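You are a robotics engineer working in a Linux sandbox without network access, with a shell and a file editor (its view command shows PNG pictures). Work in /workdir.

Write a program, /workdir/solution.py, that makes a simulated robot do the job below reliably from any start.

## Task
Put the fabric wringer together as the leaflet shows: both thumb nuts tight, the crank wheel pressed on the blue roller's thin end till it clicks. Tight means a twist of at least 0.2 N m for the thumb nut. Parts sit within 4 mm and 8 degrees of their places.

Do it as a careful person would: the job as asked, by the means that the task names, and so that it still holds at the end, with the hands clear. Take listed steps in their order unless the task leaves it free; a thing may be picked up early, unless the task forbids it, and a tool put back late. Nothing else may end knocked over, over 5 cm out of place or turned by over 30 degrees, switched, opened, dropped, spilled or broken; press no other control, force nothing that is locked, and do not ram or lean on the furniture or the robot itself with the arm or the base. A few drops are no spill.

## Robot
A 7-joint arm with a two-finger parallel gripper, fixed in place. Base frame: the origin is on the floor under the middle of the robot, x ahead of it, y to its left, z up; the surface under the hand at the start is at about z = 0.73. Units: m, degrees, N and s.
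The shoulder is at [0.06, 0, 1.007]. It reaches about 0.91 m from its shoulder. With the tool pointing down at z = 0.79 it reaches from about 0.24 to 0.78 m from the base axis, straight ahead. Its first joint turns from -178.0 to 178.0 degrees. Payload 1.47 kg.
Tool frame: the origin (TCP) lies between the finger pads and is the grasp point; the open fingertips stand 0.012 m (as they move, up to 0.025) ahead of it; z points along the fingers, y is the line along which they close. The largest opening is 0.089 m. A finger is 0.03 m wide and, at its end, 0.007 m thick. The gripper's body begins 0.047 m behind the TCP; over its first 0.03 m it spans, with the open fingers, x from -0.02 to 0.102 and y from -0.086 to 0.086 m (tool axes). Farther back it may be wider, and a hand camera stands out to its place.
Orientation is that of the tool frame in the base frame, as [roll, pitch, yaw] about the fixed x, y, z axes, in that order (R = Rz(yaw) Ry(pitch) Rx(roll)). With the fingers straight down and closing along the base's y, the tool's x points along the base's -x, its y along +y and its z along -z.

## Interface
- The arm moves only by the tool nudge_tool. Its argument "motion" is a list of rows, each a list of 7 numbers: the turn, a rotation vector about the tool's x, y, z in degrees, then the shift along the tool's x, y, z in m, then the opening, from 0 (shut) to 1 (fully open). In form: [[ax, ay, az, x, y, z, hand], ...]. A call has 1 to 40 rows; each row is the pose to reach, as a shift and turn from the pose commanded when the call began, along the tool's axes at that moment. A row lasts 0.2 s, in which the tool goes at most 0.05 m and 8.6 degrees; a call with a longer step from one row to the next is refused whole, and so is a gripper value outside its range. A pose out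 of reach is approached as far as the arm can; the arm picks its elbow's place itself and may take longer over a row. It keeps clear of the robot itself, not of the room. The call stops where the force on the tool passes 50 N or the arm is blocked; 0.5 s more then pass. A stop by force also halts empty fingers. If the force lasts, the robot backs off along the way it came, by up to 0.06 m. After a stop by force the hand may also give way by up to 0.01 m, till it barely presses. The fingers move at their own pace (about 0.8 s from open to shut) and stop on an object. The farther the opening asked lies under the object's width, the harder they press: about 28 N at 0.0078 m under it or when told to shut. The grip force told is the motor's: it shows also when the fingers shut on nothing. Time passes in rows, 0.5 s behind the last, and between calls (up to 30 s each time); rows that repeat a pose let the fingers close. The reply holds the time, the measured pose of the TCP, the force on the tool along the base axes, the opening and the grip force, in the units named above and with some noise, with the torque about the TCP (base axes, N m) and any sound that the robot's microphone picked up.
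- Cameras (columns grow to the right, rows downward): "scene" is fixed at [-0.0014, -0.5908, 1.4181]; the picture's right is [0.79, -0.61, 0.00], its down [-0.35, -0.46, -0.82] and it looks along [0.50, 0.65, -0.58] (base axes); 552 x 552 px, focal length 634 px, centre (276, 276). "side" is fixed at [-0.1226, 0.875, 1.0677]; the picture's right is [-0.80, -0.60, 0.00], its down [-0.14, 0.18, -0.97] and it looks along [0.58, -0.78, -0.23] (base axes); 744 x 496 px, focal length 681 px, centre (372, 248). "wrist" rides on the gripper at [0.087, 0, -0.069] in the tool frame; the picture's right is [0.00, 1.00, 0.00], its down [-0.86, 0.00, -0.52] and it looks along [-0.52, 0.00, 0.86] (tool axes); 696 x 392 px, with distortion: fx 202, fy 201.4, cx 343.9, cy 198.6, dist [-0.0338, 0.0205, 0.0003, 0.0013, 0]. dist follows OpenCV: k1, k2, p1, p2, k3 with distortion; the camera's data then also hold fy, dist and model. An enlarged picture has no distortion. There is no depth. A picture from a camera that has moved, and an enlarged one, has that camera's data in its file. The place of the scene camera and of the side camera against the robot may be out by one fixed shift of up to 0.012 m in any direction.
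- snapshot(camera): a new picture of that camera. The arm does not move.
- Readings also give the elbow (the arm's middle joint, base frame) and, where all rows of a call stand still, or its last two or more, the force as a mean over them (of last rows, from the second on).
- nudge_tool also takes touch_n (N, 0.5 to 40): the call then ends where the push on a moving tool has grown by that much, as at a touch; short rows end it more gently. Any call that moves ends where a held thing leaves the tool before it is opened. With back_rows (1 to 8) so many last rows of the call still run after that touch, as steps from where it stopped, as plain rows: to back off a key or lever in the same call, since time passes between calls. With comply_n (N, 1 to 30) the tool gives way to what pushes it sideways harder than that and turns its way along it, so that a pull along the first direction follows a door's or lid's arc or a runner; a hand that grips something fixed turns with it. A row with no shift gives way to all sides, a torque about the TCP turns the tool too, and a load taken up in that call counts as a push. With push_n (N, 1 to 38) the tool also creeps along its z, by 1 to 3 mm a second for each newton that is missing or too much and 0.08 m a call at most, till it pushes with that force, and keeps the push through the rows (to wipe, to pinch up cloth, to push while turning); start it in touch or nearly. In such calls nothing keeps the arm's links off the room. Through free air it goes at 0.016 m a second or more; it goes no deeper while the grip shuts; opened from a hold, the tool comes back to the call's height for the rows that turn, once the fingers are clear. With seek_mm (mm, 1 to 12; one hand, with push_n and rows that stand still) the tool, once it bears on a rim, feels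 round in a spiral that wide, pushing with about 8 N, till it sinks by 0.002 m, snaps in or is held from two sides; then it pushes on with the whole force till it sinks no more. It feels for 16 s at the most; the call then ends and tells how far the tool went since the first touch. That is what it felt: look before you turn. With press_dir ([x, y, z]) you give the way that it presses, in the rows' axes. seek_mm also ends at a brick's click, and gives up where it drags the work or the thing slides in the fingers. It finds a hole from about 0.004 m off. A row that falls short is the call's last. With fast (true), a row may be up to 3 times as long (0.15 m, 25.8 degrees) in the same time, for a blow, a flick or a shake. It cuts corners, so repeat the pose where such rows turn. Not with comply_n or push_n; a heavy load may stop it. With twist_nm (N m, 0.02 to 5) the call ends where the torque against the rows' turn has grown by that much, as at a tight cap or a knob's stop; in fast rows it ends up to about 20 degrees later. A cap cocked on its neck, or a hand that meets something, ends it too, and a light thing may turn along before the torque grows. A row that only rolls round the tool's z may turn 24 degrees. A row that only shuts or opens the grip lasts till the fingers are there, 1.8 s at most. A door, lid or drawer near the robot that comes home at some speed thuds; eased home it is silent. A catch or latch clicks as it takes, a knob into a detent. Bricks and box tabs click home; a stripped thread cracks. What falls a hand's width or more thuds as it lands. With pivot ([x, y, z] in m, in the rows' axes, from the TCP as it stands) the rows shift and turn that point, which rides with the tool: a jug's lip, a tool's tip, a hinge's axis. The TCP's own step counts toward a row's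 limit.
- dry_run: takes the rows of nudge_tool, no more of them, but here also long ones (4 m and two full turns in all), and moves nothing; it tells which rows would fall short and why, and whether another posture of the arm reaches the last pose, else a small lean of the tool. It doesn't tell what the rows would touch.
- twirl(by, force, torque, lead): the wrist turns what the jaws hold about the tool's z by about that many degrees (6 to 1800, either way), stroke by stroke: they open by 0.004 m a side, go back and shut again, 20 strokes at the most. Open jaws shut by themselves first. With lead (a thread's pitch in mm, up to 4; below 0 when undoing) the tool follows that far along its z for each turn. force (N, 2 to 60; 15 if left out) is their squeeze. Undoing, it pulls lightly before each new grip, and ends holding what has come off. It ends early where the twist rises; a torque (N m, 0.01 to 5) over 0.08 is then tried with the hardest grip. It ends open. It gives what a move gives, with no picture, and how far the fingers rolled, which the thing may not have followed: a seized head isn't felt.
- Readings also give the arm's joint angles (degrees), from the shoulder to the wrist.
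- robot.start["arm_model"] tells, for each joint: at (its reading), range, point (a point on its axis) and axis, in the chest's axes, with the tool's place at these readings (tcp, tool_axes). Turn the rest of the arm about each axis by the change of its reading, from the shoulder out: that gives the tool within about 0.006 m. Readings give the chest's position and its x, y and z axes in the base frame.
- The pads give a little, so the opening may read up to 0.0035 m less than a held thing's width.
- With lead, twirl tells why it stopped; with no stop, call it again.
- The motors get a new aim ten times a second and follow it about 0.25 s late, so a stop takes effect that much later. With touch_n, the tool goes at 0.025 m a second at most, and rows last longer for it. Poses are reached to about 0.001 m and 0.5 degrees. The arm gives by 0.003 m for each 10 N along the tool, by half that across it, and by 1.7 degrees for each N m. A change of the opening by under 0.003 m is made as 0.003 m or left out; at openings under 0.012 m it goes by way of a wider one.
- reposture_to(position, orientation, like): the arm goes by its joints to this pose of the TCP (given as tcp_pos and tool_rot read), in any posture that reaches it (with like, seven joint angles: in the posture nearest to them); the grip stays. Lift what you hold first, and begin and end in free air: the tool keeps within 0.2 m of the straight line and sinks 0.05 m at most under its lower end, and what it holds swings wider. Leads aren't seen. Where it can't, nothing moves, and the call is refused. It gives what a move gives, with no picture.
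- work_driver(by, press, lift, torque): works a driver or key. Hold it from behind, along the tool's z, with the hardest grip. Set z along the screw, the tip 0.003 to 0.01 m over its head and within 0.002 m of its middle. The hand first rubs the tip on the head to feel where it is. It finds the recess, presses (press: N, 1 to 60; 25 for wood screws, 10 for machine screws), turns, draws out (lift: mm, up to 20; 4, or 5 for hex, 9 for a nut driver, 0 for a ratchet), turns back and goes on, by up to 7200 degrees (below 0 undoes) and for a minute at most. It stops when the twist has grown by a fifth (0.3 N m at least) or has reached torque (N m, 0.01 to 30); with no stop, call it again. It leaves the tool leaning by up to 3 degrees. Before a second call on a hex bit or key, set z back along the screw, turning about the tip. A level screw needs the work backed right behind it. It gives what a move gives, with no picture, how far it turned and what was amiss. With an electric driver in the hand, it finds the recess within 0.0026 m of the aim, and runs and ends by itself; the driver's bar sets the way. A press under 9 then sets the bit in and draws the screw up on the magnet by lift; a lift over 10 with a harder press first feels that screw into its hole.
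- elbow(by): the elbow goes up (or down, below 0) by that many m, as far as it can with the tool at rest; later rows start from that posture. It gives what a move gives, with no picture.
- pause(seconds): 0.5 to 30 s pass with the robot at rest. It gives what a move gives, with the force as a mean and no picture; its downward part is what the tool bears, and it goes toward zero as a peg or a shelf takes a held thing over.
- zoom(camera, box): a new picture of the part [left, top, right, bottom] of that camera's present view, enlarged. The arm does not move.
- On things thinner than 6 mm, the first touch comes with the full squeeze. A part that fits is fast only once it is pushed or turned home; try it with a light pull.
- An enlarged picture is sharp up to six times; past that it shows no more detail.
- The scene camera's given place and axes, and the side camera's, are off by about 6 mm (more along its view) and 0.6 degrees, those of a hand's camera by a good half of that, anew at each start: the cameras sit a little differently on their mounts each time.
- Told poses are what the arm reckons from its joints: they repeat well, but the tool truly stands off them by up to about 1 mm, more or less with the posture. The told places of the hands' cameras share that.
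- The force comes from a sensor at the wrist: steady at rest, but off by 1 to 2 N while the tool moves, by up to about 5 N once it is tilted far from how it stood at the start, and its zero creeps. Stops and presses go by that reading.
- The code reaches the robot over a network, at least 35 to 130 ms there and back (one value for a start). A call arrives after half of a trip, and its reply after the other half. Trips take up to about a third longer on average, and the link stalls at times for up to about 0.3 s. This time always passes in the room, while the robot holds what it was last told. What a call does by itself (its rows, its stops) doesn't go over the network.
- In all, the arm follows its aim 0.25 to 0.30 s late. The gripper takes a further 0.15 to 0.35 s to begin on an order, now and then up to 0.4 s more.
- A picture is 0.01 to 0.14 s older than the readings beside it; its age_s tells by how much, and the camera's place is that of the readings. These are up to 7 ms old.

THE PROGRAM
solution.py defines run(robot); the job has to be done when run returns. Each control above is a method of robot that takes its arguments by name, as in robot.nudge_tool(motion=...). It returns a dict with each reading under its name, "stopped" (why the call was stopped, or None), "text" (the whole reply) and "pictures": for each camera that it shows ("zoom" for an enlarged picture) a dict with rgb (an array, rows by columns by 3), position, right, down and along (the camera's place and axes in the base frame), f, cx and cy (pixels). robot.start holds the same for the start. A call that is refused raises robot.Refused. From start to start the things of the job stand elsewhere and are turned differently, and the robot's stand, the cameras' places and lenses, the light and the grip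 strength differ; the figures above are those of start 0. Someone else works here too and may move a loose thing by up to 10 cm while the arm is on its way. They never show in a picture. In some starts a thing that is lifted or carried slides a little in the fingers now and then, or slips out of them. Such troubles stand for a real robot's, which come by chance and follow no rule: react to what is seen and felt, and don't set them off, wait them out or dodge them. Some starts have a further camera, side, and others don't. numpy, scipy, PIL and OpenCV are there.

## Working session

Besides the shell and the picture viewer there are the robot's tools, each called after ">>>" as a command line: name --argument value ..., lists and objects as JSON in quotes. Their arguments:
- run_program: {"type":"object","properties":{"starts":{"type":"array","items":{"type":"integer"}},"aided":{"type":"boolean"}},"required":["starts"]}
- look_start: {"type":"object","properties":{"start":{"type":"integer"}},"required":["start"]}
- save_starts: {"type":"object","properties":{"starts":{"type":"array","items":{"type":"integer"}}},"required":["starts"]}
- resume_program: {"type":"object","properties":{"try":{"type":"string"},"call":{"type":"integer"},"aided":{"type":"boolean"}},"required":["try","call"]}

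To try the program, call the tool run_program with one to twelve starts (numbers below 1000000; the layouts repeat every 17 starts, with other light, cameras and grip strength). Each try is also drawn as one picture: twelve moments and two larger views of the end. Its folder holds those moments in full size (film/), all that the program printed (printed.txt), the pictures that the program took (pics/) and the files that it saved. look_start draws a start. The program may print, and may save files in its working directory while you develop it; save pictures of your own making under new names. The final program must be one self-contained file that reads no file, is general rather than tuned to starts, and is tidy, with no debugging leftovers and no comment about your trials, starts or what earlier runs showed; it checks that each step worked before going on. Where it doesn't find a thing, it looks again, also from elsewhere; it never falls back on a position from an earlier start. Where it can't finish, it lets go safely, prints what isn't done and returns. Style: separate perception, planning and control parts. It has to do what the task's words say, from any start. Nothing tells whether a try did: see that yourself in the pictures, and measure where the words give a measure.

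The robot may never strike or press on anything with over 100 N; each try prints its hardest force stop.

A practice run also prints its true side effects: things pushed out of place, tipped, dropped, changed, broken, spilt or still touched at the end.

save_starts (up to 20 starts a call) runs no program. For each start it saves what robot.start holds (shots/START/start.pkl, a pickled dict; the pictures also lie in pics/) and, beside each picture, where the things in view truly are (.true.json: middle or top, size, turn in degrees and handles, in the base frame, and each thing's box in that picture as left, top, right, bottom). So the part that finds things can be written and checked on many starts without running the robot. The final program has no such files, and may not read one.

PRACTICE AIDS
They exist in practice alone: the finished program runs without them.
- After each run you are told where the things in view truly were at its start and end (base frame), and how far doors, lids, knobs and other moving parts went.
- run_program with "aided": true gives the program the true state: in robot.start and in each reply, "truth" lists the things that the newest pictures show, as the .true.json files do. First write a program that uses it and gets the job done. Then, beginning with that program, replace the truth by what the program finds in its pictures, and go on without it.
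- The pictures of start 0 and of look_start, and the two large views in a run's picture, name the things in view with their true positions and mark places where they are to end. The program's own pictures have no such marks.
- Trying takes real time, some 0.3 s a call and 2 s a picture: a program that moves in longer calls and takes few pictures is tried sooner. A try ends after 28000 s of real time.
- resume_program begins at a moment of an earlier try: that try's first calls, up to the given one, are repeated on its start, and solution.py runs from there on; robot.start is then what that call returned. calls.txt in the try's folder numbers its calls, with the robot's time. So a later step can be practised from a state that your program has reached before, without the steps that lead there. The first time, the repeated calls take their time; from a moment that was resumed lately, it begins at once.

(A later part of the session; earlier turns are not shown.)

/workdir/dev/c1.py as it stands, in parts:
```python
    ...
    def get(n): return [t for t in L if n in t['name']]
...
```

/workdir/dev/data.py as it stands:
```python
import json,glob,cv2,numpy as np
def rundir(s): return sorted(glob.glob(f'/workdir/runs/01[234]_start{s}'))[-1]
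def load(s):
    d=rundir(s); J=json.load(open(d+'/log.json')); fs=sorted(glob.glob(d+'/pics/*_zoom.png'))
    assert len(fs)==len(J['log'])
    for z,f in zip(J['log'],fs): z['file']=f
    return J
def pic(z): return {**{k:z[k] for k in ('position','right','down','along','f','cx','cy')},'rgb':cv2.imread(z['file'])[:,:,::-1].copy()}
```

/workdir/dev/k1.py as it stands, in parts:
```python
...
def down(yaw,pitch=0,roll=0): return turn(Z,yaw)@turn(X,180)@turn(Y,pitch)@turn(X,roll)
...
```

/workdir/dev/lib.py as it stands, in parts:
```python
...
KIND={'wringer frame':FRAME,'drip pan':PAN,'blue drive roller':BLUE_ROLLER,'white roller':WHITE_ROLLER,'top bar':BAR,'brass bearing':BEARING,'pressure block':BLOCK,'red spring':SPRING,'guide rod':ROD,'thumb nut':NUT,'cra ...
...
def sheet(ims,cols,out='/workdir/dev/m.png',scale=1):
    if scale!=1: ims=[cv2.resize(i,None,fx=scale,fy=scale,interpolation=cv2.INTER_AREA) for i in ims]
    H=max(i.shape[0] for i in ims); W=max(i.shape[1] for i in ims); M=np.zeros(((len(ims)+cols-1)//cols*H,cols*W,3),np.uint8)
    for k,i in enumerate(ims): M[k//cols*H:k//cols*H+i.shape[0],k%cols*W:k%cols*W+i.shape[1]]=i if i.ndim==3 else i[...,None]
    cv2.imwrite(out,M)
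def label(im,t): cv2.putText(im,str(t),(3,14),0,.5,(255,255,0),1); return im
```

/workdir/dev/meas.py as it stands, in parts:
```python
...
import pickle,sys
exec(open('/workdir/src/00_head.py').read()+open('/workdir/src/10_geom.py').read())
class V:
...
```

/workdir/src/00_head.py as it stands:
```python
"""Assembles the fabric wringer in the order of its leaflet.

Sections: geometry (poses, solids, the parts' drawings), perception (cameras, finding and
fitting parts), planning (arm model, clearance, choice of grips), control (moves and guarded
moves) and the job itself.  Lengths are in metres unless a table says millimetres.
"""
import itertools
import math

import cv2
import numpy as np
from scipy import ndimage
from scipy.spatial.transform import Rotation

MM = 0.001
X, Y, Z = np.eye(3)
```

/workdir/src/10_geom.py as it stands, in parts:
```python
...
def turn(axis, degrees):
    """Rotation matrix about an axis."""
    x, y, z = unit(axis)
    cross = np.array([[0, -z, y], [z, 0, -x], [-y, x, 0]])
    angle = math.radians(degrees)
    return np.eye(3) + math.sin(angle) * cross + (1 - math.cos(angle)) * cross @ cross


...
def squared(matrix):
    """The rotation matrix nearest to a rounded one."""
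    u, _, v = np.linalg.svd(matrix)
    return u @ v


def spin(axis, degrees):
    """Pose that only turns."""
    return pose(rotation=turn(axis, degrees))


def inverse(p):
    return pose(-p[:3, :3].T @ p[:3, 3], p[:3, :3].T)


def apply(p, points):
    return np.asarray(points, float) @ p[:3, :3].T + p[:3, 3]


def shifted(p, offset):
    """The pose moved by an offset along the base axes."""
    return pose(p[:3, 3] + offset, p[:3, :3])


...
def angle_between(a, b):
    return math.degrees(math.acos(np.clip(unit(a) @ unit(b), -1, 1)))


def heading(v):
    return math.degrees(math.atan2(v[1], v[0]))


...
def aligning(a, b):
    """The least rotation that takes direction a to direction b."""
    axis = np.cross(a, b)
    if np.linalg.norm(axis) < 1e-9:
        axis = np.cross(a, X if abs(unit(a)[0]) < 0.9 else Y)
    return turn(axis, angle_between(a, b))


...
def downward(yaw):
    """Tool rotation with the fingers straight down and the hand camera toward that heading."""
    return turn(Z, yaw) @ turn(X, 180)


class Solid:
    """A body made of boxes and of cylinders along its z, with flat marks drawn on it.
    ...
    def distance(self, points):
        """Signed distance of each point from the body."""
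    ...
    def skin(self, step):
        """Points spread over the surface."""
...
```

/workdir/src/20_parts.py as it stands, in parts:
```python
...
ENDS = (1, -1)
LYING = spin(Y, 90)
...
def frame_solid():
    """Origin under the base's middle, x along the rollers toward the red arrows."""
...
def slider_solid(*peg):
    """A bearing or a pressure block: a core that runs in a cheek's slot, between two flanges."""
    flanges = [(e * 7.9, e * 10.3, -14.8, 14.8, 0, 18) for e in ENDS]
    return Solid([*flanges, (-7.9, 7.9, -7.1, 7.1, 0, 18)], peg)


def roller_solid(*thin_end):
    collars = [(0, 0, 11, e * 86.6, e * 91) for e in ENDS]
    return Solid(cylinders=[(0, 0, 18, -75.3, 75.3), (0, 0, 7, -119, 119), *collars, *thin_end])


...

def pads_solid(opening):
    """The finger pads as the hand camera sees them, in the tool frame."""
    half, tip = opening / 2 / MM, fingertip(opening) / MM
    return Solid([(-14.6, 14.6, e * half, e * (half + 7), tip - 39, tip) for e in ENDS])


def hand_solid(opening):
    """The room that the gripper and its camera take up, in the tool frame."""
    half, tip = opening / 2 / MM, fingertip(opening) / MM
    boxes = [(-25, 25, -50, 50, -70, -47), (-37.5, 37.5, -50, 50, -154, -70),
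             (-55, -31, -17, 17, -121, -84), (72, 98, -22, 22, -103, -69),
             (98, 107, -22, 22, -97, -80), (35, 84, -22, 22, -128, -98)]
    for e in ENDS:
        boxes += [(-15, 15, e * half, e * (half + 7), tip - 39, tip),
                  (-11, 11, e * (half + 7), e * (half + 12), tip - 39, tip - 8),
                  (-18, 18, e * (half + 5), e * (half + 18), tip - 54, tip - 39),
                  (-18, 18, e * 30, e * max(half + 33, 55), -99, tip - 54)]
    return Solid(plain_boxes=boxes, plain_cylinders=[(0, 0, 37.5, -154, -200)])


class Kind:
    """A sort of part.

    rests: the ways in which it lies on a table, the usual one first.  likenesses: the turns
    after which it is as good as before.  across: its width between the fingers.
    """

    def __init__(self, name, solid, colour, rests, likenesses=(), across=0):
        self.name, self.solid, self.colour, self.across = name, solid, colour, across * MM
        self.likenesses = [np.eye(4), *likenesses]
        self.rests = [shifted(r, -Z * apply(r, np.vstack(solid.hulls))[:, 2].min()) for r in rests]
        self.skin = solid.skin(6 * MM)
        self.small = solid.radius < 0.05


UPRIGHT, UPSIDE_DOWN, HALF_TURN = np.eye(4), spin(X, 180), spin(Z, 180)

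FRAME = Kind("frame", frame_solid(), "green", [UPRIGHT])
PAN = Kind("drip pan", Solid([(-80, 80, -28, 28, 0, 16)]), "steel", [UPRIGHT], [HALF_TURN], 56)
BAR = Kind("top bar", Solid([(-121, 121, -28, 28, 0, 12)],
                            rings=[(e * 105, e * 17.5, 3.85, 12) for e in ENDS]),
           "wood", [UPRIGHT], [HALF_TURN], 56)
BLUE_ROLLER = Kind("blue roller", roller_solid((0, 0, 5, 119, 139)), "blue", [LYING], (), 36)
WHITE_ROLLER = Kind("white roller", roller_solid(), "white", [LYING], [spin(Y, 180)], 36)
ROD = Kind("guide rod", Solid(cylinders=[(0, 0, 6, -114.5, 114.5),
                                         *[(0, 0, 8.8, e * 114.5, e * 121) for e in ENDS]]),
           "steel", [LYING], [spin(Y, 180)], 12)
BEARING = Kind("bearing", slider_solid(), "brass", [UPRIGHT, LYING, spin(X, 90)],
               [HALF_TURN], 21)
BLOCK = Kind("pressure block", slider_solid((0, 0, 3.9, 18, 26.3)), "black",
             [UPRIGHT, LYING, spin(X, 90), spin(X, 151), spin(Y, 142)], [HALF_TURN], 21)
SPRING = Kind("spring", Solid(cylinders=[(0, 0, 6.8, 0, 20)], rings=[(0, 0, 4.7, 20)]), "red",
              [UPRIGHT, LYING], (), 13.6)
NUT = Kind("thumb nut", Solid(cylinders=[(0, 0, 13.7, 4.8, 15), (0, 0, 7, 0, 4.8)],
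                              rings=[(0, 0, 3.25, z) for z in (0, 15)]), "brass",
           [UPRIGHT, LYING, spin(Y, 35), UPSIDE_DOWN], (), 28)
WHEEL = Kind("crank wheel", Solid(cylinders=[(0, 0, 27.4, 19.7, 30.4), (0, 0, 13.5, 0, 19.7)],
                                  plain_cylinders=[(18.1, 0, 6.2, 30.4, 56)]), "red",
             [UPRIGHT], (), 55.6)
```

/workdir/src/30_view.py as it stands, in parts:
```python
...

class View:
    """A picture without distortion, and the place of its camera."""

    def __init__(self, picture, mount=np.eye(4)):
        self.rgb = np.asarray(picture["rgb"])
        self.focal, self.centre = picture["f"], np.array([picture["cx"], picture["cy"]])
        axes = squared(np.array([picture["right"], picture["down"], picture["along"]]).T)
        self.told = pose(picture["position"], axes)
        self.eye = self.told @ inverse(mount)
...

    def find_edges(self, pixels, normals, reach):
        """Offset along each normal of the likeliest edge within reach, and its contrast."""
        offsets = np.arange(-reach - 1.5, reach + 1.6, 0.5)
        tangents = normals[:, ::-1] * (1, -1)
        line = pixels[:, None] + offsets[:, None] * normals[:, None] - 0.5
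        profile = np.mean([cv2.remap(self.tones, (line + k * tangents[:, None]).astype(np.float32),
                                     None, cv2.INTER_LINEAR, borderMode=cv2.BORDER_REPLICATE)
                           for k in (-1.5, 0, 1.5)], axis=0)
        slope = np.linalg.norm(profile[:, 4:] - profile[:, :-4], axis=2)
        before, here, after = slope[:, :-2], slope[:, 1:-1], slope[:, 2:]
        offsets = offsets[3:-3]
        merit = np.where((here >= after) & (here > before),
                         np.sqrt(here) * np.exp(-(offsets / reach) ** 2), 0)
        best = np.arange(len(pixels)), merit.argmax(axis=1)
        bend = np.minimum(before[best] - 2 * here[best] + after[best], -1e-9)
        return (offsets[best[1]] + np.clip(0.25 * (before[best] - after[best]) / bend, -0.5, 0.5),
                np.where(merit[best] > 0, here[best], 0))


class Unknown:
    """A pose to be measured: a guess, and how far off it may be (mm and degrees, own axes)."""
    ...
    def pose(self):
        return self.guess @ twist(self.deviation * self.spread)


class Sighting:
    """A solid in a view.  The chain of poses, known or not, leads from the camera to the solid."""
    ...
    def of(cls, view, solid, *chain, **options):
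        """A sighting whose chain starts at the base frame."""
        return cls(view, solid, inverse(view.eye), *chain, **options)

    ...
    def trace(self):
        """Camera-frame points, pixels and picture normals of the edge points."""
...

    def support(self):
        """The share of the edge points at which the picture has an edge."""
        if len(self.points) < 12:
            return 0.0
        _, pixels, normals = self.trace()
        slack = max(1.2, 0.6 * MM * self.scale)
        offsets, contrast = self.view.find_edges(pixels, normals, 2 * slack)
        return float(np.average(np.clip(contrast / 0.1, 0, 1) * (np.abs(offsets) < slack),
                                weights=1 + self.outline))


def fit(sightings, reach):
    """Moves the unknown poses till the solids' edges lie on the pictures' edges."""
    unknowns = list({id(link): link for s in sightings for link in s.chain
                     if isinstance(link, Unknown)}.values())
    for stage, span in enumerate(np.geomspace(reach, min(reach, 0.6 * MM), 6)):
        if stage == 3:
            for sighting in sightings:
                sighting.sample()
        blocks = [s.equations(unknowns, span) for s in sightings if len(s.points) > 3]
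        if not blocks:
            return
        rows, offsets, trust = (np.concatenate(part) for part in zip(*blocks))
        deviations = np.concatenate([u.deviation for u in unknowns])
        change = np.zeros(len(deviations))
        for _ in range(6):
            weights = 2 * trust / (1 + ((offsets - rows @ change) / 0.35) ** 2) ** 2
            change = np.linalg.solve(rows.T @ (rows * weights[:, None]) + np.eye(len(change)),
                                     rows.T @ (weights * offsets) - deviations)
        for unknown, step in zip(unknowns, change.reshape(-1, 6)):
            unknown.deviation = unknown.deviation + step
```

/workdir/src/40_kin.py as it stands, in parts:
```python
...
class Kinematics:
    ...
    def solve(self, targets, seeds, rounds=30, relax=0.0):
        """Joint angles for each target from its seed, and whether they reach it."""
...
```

```bash
cd /workdir && python - <<'EOF'
s=open('src/20_parts.py').read()
s=s.replace("collars = [(0, 0, 11, e * 86.6, e * 91) for e in ENDS]","collars = [(0, 0, 11, e * 86.1, e * 90.6) for e in ENDS]")
s=s.replace("(0, 0, 18, -75.3, 75.3), (0, 0, 7, -119, 119)","(0, 0, 18, -74.7, 74.7), (0, 0, 7, -118.5, 118.5)")
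s=s.replace("(0, 0, 5, 119, 139)","(0, 0, 5, 118.5, 137.5)").replace("(-80, 80, -28, 28, 0, 16)","(-79.5, 79.5, -27.7, 27.7, 0, 16)")
s=s.replace("-114.5, 114.5","-115.5, 115.5").replace("8.8, e * 114.5","8.7, e * 115.5").replace("(0, 0, 3.9, 18, 26.3)","(0, 0, 3.85, 18, 26)")
s=s.replace("(0, 0, 6.8, 0, 20)], rings=[(0, 0, 4.7, 20)]","(0, 0, 6.65, 0, 20)], rings=[(0, 0, 4.6, z) for z in (0, 20)]")
s=s.replace("(0, 0, 27.4, 19.7, 30.4), (0, 0, 13.5, 0, 19.7)","(0, 0, 27.3, 19.5, 30.3), (0, 0, 13.5, 0, 19.5)").replace("6.2, 30.4, 56","6.2, 30.3, 56")
s=s.replace("(e * 7.9, e * 10.3, -14.8","(e * 7.85, e * 10.35, -14.8").replace("(-7.9, 7.9, -7.1","(-7.85, 7.85, -7.1")
a=s.index('def pads_solid'); b=s.index('def hand_solid'); s=s[:a]+s[b:]
a=s.index('class Kind:')
s=s[:a]+'''class Kind:
    """A sort of part.

    across: its width between the fingers.  rests: the ways in which it may lie on a table, the
    usual one first.  likenesses: the turns after which it is as good as before.  patch: for a
    long part, the length, width and height of its coloured top.  cradle: what it is laid out on.
    """

    def __init__(self, name, solid, colour, across, rests, likenesses=(), patch=None, cradle=None):
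        self.name, self.solid, self.colour, self.across = name, solid, colour, across * MM
        self.rests = [shifted(r, -Z * apply(r, np.vstack(solid.hulls))[:, 2].min()) for r in rests]
        self.likenesses = [np.eye(4), *likenesses]
        self.patch = None if patch is None else np.array(patch) * MM
        self.cradle = cradle
        self.round = not len(solid.low)
        self.skin = solid.skin(6 * MM)


def cradle_solid(half_length, height):
    chocks = [(e * (half_length - 18), e * half_length, -22, 22, 0, height) for e in ENDS]
    return Solid(plain_boxes=[(-half_length, half_length, -26, 26, 0, 6), *chocks])


UPRIGHT, HALF_TURN, END_FOR_END = np.eye(4), spin(Z, 180), spin(Y, 180)

FRAME = Kind("frame", frame_solid(), "green", 14, [UPRIGHT], patch=(242, 116, 14))
PAN = Kind("drip pan", Solid([(-79.5, 79.5, -27.7, 27.7, 0, 16)]), "steel", 56, [UPRIGHT],
           [HALF_TURN], patch=(159, 55, 16))
BAR = Kind("top bar", Solid([(-121, 121, -28, 28, 0, 12)],
                            rings=[(e * 105, e * 17.5, 3.8, 12) for e in ENDS]),
           "wood", 56, [UPRIGHT], [HALF_TURN], patch=(242, 56, 12))
BLUE_ROLLER = Kind("blue roller", roller_solid((0, 0, 5, 118.5, 137.5)), "blue", 35.6, [LYING],
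                   patch=(150, 36, 25), cradle=cradle_solid(112, 34))
WHITE_ROLLER = Kind("white roller", roller_solid(), "white", 35.6, [LYING], [END_FOR_END],
                    patch=(150, 36, 25), cradle=cradle_solid(112, 34))
ROD = Kind("guide rod", Solid(cylinders=[(0, 0, 6, -115.5, 115.5),
                                         *[(0, 0, 8.7, e * 115.5, e * 121) for e in ENDS]]),
           "steel", 11.6, [LYING], [END_FOR_END], patch=(231, 12, 18), cradle=cradle_solid(86, 26))
BEARING = Kind("bearing", slider_solid(), "brass", 21, [UPRIGHT, LYING, spin(X, 90)], [HALF_TURN])
BLOCK = Kind("pressure block", slider_solid((0, 0, 3.85, 18, 26)), "black", 21,
             [UPRIGHT, LYING, spin(X, 90), spin(X, 145), spin(Y, 130)], [HALF_TURN])
SPRING = Kind("spring", Solid(cylinders=[(0, 0, 6.65, 0, 20)],
                              rings=[(0, 0, 4.6, z) for z in (0, 20)]), "red", 13.6,
              [UPRIGHT, LYING])
NUT = Kind("thumb nut", Solid(cylinders=[(0, 0, 13.7, 4.8, 14.9), (0, 0, 7, 0, 4.8)],
                              rings=[(0, 0, 3.2, z) for z in (0, 14.9)]), "brass", 28,
           [spin(Y, tilt) for tilt in (0, 35, 60, 90, 180)])
WHEEL = Kind("crank wheel", Solid(cylinders=[(0, 0, 27.3, 19.5, 30.3), (0, 0, 13.5, 0, 19.5)],
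                                  plain_cylinders=[(18.1, 0, 6.2, 30.3, 56)]), "red", 55.6,
             [spin(Y, tilt) for tilt in (0, 55)])
LONG_KINDS = [PAN, BAR, BLUE_ROLLER, WHITE_ROLLER, ROD]
SMALL_KINDS = [WHEEL, BEARING, NUT, BLOCK, SPRING]
'''
open('src/20_parts.py','w').write(s)

s=open('src/30_view.py').read()
a=s.index('class View:'); b=s.index('    def find_edges')
s=s[:a]+'''class Camera:
    """A pinhole camera; eye is its pose, with x to the picture's right and y down."""

    def __init__(self, eye, focal, centre, size):
        self.eye, self.focal = eye, focal
        self.centre, self.size = np.array(centre, float), np.array(size, int)

    def pixels(self, in_camera):
        return self.centre + self.focal * in_camera[..., :2] / np.maximum(in_camera[..., 2:], MM)

    def project(self, points):
        return self.pixels(apply(inverse(self.eye), points))

    def level(self, height):
        """Homography from the level plane at that height to the array of pixels."""
        lens = np.diag([self.focal, self.focal, 1.0])
        lens[:2, 2] = self.centre - 0.5
        return lens @ (inverse(self.eye) @ pose(height * Z))[:3, [0, 1, 3]]

    def ground(self, column, row, height):
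        """The point at that height which shows at a pixel."""
        x, y, w = np.linalg.solve(self.level(height), [column, row, 1])
        return np.array([x / w, y / w, height])

    def scale(self, point):
        """Pixels per metre at a point."""
        return self.focal / max(apply(inverse(self.eye), point)[2], 0.02)

    def shows(self, pixels, border=4):
        return ((pixels > border) & (pixels < self.size - border)).all(axis=-1)

    def window(self, point, radius, size):
        """A camera in the same place that shows only the surroundings of a point."""
        ray = point - self.eye[:3, 3]
        eye = pose(self.eye[:3, 3], aligning(self.eye[:3, 2], ray) @ self.eye[:3, :3])
        return Camera(eye, size / 2 / radius * np.linalg.norm(ray), [size / 2] * 2, [size] * 2)

    def redraw(self, image, camera, height):
        """What another camera would see of this one's image, were all in it at that height."""
        homography = camera.level(height) @ np.linalg.inv(self.level(height))
        return cv2.warpPerspective(image, homography, tuple(camera.size))

    def silhouette(self, *bodies):
        """Mask of the pixels that these (solid, pose) pairs cover."""
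        mask = np.zeros(self.size[::-1], np.uint8)
        for solid, where in bodies:
            to_camera = inverse(self.eye) @ where
            for hull in solid.hulls:
                points = apply(to_camera, hull)
                if points[:, 2].min() > 0.01:
                    corners = ((self.pixels(points) - 0.5) * 8).astype(np.int32)
                    cv2.fillConvexPoly(mask, cv2.convexHull(corners), 1, shift=3)
        return mask


def ramp(values, low, high):
    return np.clip((values - low) / (high - low), 0, 1)


class View(Camera):
    """A picture without distortion; mount corrects the place that is told for its camera."""

    def __init__(self, picture, mount=np.eye(4)):
        self.rgb = np.asarray(picture["rgb"])
        axes = squared(np.array([picture["right"], picture["down"], picture["along"]]).T)
        self.told = pose(picture["position"], axes)
        super().__init__(self.told @ inverse(mount), picture["f"], (picture["cx"], picture["cy"]),
                         self.rgb.shape[1::-1])
        self.tones = cv2.GaussianBlur(np.log(self.rgb.astype(np.float32) + 25), (0, 0), 0.9)

    @functools.cached_property
    def colours(self):
        """How much each pixel looks like each material, judged against the table's own colour."""
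        smooth = cv2.GaussianBlur(self.rgb, (0, 0), 0.8)
        red, green, blue = np.log(smooth.astype(np.float32) + 8).transpose(2, 0, 1)
        warm, cold = red - green, blue - green
        beige = (np.abs(warm - 0.15) < 0.2) & (np.abs(cold + 0.4) < 0.28) & (green > 4.2)
        beige |= beige.mean() < 0.03
        warm, cold, light = (c - np.median(c[beige]) for c in (warm, cold, green))
        around = cv2.resize(ndimage.median_filter(light[::12, ::12], 9), tuple(self.size))
        glint = ramp(light - np.maximum(around, 0), 0.15, 0.3) * (smooth[..., 0] > 245)
        plain = ramp(np.abs(warm), 0.25, 0.17)
        grey = plain * ramp(cold, 0.04, 0.11) * ramp(cold, 0.42, 0.34)
        return {
            "green": ramp(warm, -0.13, -0.25) * ramp(cold, 0.35, 0.25),
            "red": ramp(warm, 0.35, 0.55),
            "blue": ramp(cold, 0.25, 0.38) * ramp(light, -0.2, -0.4),
            "brass": np.maximum(ramp(cold, -0.28, -0.48) * ramp(warm, 0.6, 0.45), glint),
            "black": plain * ramp(light - np.maximum(around, -0.3), -0.45, -0.75)
                     * ramp(cold, -0.3, -0.1),
            "steel": grey * ramp(light, -1.3, -1.0),
            "white": grey * ramp(light, -0.35, -0.05),
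            "wood": ramp(warm - cold, 0.08, 0.2) * ramp(cold, -0.5, -0.4) * ramp(warm, 0.4, 0.3)
                    * ramp(light, -0.6, -0.35),
            "table": ramp(np.hypot(warm, cold), 0.25, 0.15) * ramp(light, -0.8, -0.55),
        }

'''+s[b:]
a=s.index('    def support(self):'); b=s.index('def fit(')
s=s[:a]+'''    def support(self):
        """The share of its edges that the picture shows, among those of the worst direction."""
        if len(self.points) < 12:
            return 0.0
        _, pixels, normals = self.trace()
        slack = max(1.2, 0.6 * MM * self.scale)
        offsets, contrast = self.view.find_edges(pixels, normals, 2 * slack)
        found = np.clip(contrast / 0.1, 0, 1) * (np.abs(offsets) < slack)
        directions = np.linalg.eigh(normals.T @ normals)[1]
        weights = (normals @ directions).T ** 4 * (1 + self.outline)
        return float((weights @ found / (weights.sum(axis=1) + 1)).min())


'''+s[b:]
open('src/30_view.py','w').write(s)
s=open('src/00_head.py').read().replace('import itertools','import functools\nimport itertools'); open('src/00_head.py','w').write(s)
EOF
cat > src/32_find.py <<'EOF'


class Item:
    """A part that has been seen somewhere, and how sure that is."""

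    def __init__(self, kind, where, merit=1.0):
        self.kind, self.pose, self.merit = kind, where, merit

    @property
    def body(self):
        return self.kind.solid, self.pose

    @property
    def middle(self):
        return apply(self.pose, self.kind.solid.middle)

    def clashes(self, other):
        """Whether the two can't both be there."""
        return min(a.kind.solid.distance(apply(inverse(a.pose), [b.middle]))[0]
                   for a, b in ((self, other), (other, self))) < 7 * MM


def refine(item, views, spread, reach, screens=None):
    """The item fitted to the views; spread is along the base axes, x turned to its length."""
    length = item.pose[:3, 2 if item.kind.round else 0]
    anchor = pose(item.middle, turn(Z, heading(length)))
    unknown, held = Unknown(anchor, spread), inverse(anchor) @ item.pose
    sightings = [Sighting.of(view, item.kind.solid, unknown, held, screens=hiding)
                 for view, hiding in zip(views, screens or [()] * len(views))]
    fit(sightings, reach)
    return Item(item.kind, unknown.pose @ held, min(s.support() for s in sightings))


def peaks(image, floor, gap, most):
    """Column and row of the highest spots of an image."""
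    tops = np.argwhere((image > floor) & (image == ndimage.maximum_filter(image, 2 * gap + 1)))
    found = []
    for top in sorted(tops, key=lambda at: -image[tuple(at)]):
        if all(np.abs(top[::-1] - other).max() > gap for other in found):
            found.append(top[::-1])
    return found[:most]


def overhead(centre, yaw, span, grain):
    """A camera far above a point, whose pixels are squares of that grain on the table."""
    size = round(span / grain)
    return Camera(pose(centre + 10 * Z, downward(yaw)), 10 / grain, [size / 2] * 2, [size] * 2)


def stamp(mask, rim):
    """Weights that give the mean of an image within a mask less the mean just around it."""
    around = cv2.dilate(mask, np.ones((2 * rim + 1,) * 2)) - mask
    return (mask / max(mask.sum(), 1) - around / max(around.sum(), 1)).astype(np.float32)


def long_guesses(view, kind, colour, centre, span):
    """Poses at which a patch of the part's colour, length and width shows around a centre."""
    grain = 2.5 * MM
    length, width, height = kind.patch
    centre = centre + height * Z
    colour = cv2.GaussianBlur(colour, (0, 0), max(0.3, 0.4 * grain * view.scale(centre)))
    inner = 2 * np.round(kind.patch[:2] / grain / 2).astype(int) + 1
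    found = []
    for yaw in range(0, 180, 3):
        camera = overhead(centre, yaw, span, grain)
        top = view.redraw(colour, camera, centre[2])
        within, outer = (cv2.boxFilter(top, -1, tuple(s), normalize=False)
                         for s in (inner, inner + 8))
        match = within / inner.prod() - (outer - within) / ((inner + 8).prod() - inner.prod())
        for _ in range(3):
            _, merit, _, (column, row) = cv2.minMaxLoc(match)
            found.append((merit, pose(camera.ground(column, row, centre[2]), turn(Z, yaw))))
            cv2.rectangle(match, (column - inner[0], row - inner[1] - 3),
                          (column + inner[0], row + inner[1] + 3), 0, -1)
    best = []
    for merit, where in sorted(found, key=lambda f: -f[0]):
        offsets = [np.abs(apply(inverse(other), where[:3, 3])) for other in best]
        if merit > 0.25 and all(x > 0.6 * length or y > width + 0.01 for x, y, _ in offsets):
            best.append(where)
    rest = pose(rotation=kind.rests[0][:3, :3]) if kind.round else pose(-height * Z)
    flips = [UPRIGHT] if len(kind.likenesses) > 1 else [UPRIGHT, HALF_TURN]
    return [where @ flip @ rest for where in best[:4] for flip in flips]


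def small_guesses(view, kind, colour, spot, height):
    """The resting poses near a spot whose silhouettes match the coloured pixels best."""
    size, margin = 72, 12
    camera = view.window(spot, 1.2 * kind.solid.radius + 12 * MM, size)
    blur = 0.4 * view.scale(spot) / camera.scale(spot)
    patch = view.redraw(cv2.GaussianBlur(colour, (0, 0), max(0.3, blur)), camera, spot[2])
    found = []
    for rest in kind.rests:
        level = abs(rest[2, 2]) > 0.99
        matches = []
        for yaw in range(0, 180 if level else 360, 400 if level and kind.round else 12):
            where = pose(height * Z, turn(Z, yaw)) @ rest
            middle = apply(where, kind.solid.middle)
            where = shifted(where, camera.ground(*camera.centre - 0.5, middle[2]) - middle)
            mask = camera.silhouette((kind.solid, where))[margin:-margin, margin:-margin]
            _, merit, _, at = cv2.minMaxLoc(cv2.matchTemplate(patch, stamp(mask, 3), cv2.TM_CCORR))
            moved = camera.ground(*(camera.centre - 0.5 + at - margin), middle[2])
            matches.append((merit, shifted(where, moved - apply(where, kind.solid.middle))))
        found.append(max(matches, key=lambda m: m[0]))
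    floor = max(0.3, 0.85 * max(merit for merit, _ in found))
    return [where for merit, where in found if merit > floor]


def colour_match(view, item, colour):
    """How much more of its colour the item's silhouette has than what lies just around it."""
    solid = item.kind.solid
    if item.kind.patch is not None and item.kind.round:
        solid = Solid(cylinders=solid.cylinders[:1] / MM)
    rim = max(2, round(2.5 * MM * view.scale(item.middle)))
    return float((stamp(view.silhouette((solid, item.pose)), rim) * colour).sum())


def find(view, kinds, centre, span, known=()):
    """Parts of these kinds on the surface around a centre, likeliest first.

    known: bodies that are already accounted for and may hide things.
    """
    taken = cv2.dilate(view.silhouette(*known), np.ones((3, 3)))
    found = []
    for kind in kinds:
        colour = view.colours[kind.colour] * (1 - taken)
        if kind.patch is not None:
            guesses = long_guesses(view, kind, colour, centre, span)
            spread, reach = (5, 5, 3 if kind.round else 1, 0, 0, 3), 7 * MM
        else:
            guesses = [where for spot in colour_spots(view, kind, colour, centre, span)
                       for where in small_guesses(view, kind, colour, spot, centre[2])]
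            spread, reach = (3, 3, 3, 3, 3, 8), 2.5 * MM
        for where in guesses:
            item = refine(Item(kind, where), [view], spread, reach, [known])
            item.merit *= math.sqrt(max(0, colour_match(view, item, colour)))
            item.merit *= 1 if where[2, 2] > 0.99 or kind.patch is not None else 0.93
            found.append(item)
    return sifted(found)


def colour_spots(view, kind, colour, centre, span):
    """Places on the table with a spot of the part's colour and about its size."""
    grain, height = 2 * MM, centre[2] + kind.solid.middle[2]
    camera = overhead(centre, 0, span, grain)
    radius = 0.5 * kind.solid.radius / grain
    blur = max(0.3, 0.4 * grain * view.scale(centre))
    top, table = (view.redraw(cv2.GaussianBlur(c, (0, 0), blur), camera, height)
                  for c in (colour, view.colours["table"]))
    spots = cv2.GaussianBlur(top, (0, 0), 0.8 * radius) - cv2.GaussianBlur(top, (0, 0), 3 * radius)
    spots *= cv2.GaussianBlur(table, (0, 0), 3 * radius) > 0.15
    return [camera.ground(*at, height) for at in peaks(spots, 0.2, round(2 * radius), 8)]


def sifted(items, floor=0.4):
    """The likely items, best first, less those that clash with a better one."""
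    kept = []
    for item in sorted(items, key=lambda i: -i.merit):
        if item.merit > floor and not any(item.clashes(other) for other in kept):
            kept.append(item)
    return kept
EOF
cat > dev/f1.py <<'EOF'
exec(open('/workdir/dev/lib.py').read())
Ms=pickle.load(open('/workdir/dev/mounts.pkl','rb')); PP=pickle.load(open('/workdir/dev/poses.pkl','rb'))
cv2.setNumThreads(1)
for s in map(int,sys.argv[1:]):
    J=load(s); T=[Item(KIND[t['name']],p) for t,p in zip(J['truth'],PP[s])]; t0=time.time()
    V=[View(pic(z),Ms[s]) for z in J['log'] if z['name']=='survey']; H=[(hand_solid(z['w']),np.array(z['tool'])) for z in J['log'] if z['name']=='survey']
    C=[v.ground(*v.size/2,0.739) for v in V]
    w=View(pic(J['log'][0])); fr=find(w,[FRAME],T[0].pose[:3,3]+[.02,.02,0],0.5)
    big=sifted([i for v,c,h in zip(V,C,H) for i in find(v,LONG_KINDS,c,0.8,[T[0].body,h])])
    sm=sifted([i for v,c,h in zip(V,C,H) for i in find(v,SMALL_KINDS,c,0.8,[T[0].body,h]+[b.body for b in big])])
    out=[]; seen=set(); worst={}
    for i in fr+big+sm:
        c=[(np.linalg.norm(t.middle-i.middle),j) for j,t in enumerate(T) if t.kind is i.kind]; d,j=min(c)
        ang=min(angle_between((i.pose@l)[:3,2 if i.kind.round else 0],T[j].pose[:3,2 if i.kind.round else 0]) for l in i.kind.likenesses)
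        if d<0.012:
            seen.add(j); worst[i.kind.name]=min(worst.get(i.kind.name,1),i.merit)
            if d>(0.003 if i.kind is not FRAME else .008) or ang>5: out.append(f'[{i.kind.name} d={d*1e3:.1f} a={ang:.0f}]')
        else: out.append(f'FALSE {i.kind.name} {i.merit:.2f} {(apply(inverse(np.array(J["M"])),i.middle)*1e3).round()[:2]}')
    out+=[f'MISS {t.kind.name} {(apply(inverse(np.array(J["M"])),t.middle)*1e3).round()[:2]}' for j,t in enumerate(T) if j not in seen]
    print(s,f'{time.time()-t0:.0f}s',' '.join(f'{k.name.split()[-1][:3]}{worst.get(k.name,0)*100:.0f}' for k in [FRAME]+LONG_KINDS+SMALL_KINDS),*out,flush=True)
EOF
export OMP_NUM_THREADS=1; (python dev/f1.py 0 1 2 3 4 5 6 7 8 & python dev/f1.py 9 10 11 12 13 14 15 16; wait) | sort -n
```

```text
0 7s fra67 pan58 bar61 rol83 rol78 rod0 whe87 bea69 nut66 blo70 spr47 [frame d=3.3 a=180] FALSE guide rod 0.56 [ 134. -167.] [spring d=1.3 a=90] [spring d=4.4 a=1] MISS guide rod [ 134. -198.] MISS guide rod [ 182. -199.]
1 7s fra65 pan54 bar56 rol84 rol0 rod0 whe86 bea66 nut74 blo62 spr45 [frame d=8.5 a=0] [frame d=8.5 a=180] FALSE guide rod 0.49 [ 134. -166.] [spring d=3.4 a=0] [spring d=4.2 a=1] MISS white roller [172. 408.] MISS guide rod [ 134. -198.] MISS guide rod [ 182. -198.]
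2 7s fra63 pan85 bar75 rol84 rol81 rod0 whe88 bea67 nut76 blo65 spr47 [frame d=3.5 a=180] [drip pan d=3.2 a=0] [pressure block d=3.1 a=1] [bearing d=5.0 a=1] FALSE spring 0.58 [-130.  -17.] [spring d=3.8 a=1] MISS guide rod [ 138. -198.] MISS spring [-133.  -19.] MISS guide rod [ 186. -197.]
3 7s fra65 pan80 bar75 rol0 rol78 rod47 whe90 bea69 nut84 blo64 spr45 [frame d=5.5 a=180] FALSE blue roller 0.83 [100. 416.] [drip pan d=3.0 a=0] [guide rod d=5.6 a=0] [pressure block d=3.4 a=1] [bearing d=3.4 a=1] [spring d=3.1 a=1] MISS blue roller [100. 398.] MISS guide rod [ 183. -198.]
4 7s fra68 pan71 bar74 rol85 rol75 rod41 whe91 bea73 nut83 blo70 spr54 [frame d=3.4 a=180] [drip pan d=3.6 a=0] [guide rod d=7.8 a=1] [bearing d=3.5 a=1] FALSE spring 0.41 [ -80. -282.] MISS guide rod [ 133. -198.]
5 8s fra67 pan58 bar56 rol81 rol74 rod42 whe86 bea66 nut74 blo56 spr42 [frame d=2.2 a=180] [drip pan d=3.6 a=0] [guide rod d=7.5 a=0] MISS guide rod [ 182. -198.]
6 7s fra0 pan77 bar83 rol86 rol82 rod0 whe88 bea74 nut84 blo77 spr58 [drip pan d=3.6 a=0] [bearing d=3.9 a=2] [spring d=3.1 a=0] MISS frame [108. 101.] MISS guide rod [ 131. -199.] MISS guide rod [ 179. -200.]
7 7s fra72 pan81 bar59 rol0 rol72 rod40 whe90 bea74 nut76 blo69 spr46 [frame d=0.8 a=180] FALSE blue roller 0.82 [100. 417.] [guide rod d=7.8 a=0] [guide rod d=5.4 a=0] [bearing d=3.7 a=1] [spring d=9.6 a=90] [spring d=4.8 a=1] MISS blue roller [100. 398.]
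8 7s fra69 pan85 bar75 rol0 rol77 rod0 whe91 bea73 nut82 blo69 spr47 [frame d=2.0 a=180] FALSE blue roller 0.84 [ 99. 417.] [spring d=3.2 a=1] MISS blue roller [ 99. 398.] MISS guide rod [ 135. -198.] MISS guide rod [ 183. -198.]
9 7s fra62 pan61 bar58 rol0 rol75 rod41 whe90 bea68 nut70 blo53 spr40 [frame d=0.9 a=180] FALSE blue roller 0.77 [100. 416.] [drip pan d=7.0 a=0] [guide rod d=5.5 a=0] [guide rod d=5.7 a=0] [thumb nut d=4.2 a=35] [spring d=3.8 a=1] MISS blue roller [100. 397.] MISS spring [-113.   22.]
10 7s fra51 pan72 bar64 rol82 rol83 rod44 whe89 bea66 nut81 blo69 spr43 [frame d=3.1 a=180] [guide rod d=8.0 a=0] [guide rod d=7.4 a=0] [spring d=4.1 a=1] [spring d=4.4 a=0]
11 7s fra60 pan63 bar0 rol0 rol70 rod0 whe84 bea60 nut71 blo55 spr45 [frame d=3.2 a=180] FALSE blue roller 0.76 [100. 416.] [bearing d=4.3 a=1] [spring d=3.0 a=1] MISS blue roller [100. 397.] MISS top bar [  0. 407.] MISS pressure block [ 80. -49.] MISS spring [-93.  71.] MISS guide rod [ 135. -199.] MISS guide rod [ 183. -198.]
12 7s fra67 pan71 bar70 rol85 rol77 rod45 whe90 bea65 nut85 blo69 spr44 [frame d=1.5 a=180] [drip pan d=3.5 a=1] [guide rod d=6.6 a=1] [bearing d=3.6 a=1] FALSE pressure block 0.56 [-188.  122.] [spring d=3.3 a=1] [spring d=3.8 a=1] MISS guide rod [ 183. -197.]
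13 8s fra62 pan71 bar56 rol0 rol75 rod40 whe84 bea62 nut60 blo61 spr53 [frame d=3.1 a=180] FALSE blue roller 0.77 [100. 417.] [drip pan d=3.1 a=0] [guide rod d=6.3 a=0] [guide rod d=7.8 a=0] [bearing d=3.6 a=1] [thumb nut d=4.2 a=35] [bearing d=3.1 a=1] [pressure block d=4.0 a=1] [pressure block d=3.9 a=1] [thumb nut d=5.2 a=35] [spring d=3.1 a=90] MISS blue roller [100. 398.] MISS spring [-111.   69.]
14 7s fra68 pan68 bar59 rol85 rol74 rod0 whe85 bea67 nut46 blo68 spr44 [frame d=1.5 a=180] [drip pan d=3.3 a=0] FALSE guide rod 0.44 [ 131. -167.] [spring d=3.6 a=1] [thumb nut d=3.2 a=0] [spring d=3.1 a=0] MISS guide rod [ 131. -198.] MISS guide rod [ 179. -198.]
15 8s fra69 pan59 bar62 rol0 rol0 rod0 whe77 bea63 nut77 blo42 spr46 [frame d=4.5 a=180] FALSE guide rod 0.49 [ 136. -169.] [spring d=4.4 a=1] [spring d=3.8 a=1] [pressure block d=6.5 a=87] MISS blue roller [ 99. 397.] MISS white roller [172. 406.] MISS guide rod [ 134. -199.] MISS guide rod [ 183. -199.]
16 8s fra49 pan79 bar55 rol0 rol72 rod40 whe87 bea74 nut55 blo65 spr43 [frame d=8.2 a=0] [frame d=8.2 a=180] FALSE blue roller 0.78 [100. 416.] [guide rod d=7.1 a=2] [guide rod d=7.2 a=2] [bearing d=3.2 a=1] [thumb nut d=11.8 a=60] [spring d=3.5 a=1] [spring d=3.1 a=1] MISS blue roller [100. 397.]
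```

```bash
cd /workdir && cat > dev/f2.py <<'EOF'
exec(open('/workdir/dev/lib.py').read())
Ms=pickle.load(open('/workdir/dev/mounts.pkl','rb')); ims=[]
for s,j,cs in ((11,2,('wood','white','brass')),(0,0,('steel','black','red')),(9,0,('steel','black','red')),(1,2,('wood','white','brass')),(13,1,('brass','black','red'))):
    J=load(s); z=[z for z in J['log'] if z['name']=='survey'][j]; v=View(pic(z),Ms[s])
    ims+=[label(v.rgb[:,:,::-1].copy(),s),label((np.dstack([v.colours[c] for c in cs])*255).astype(np.uint8).copy(),'BGR='+str(cs))]
sheet(ims,2,scale=0.9)
EOF
python dev/f2.py
```

```text
(no output)
```

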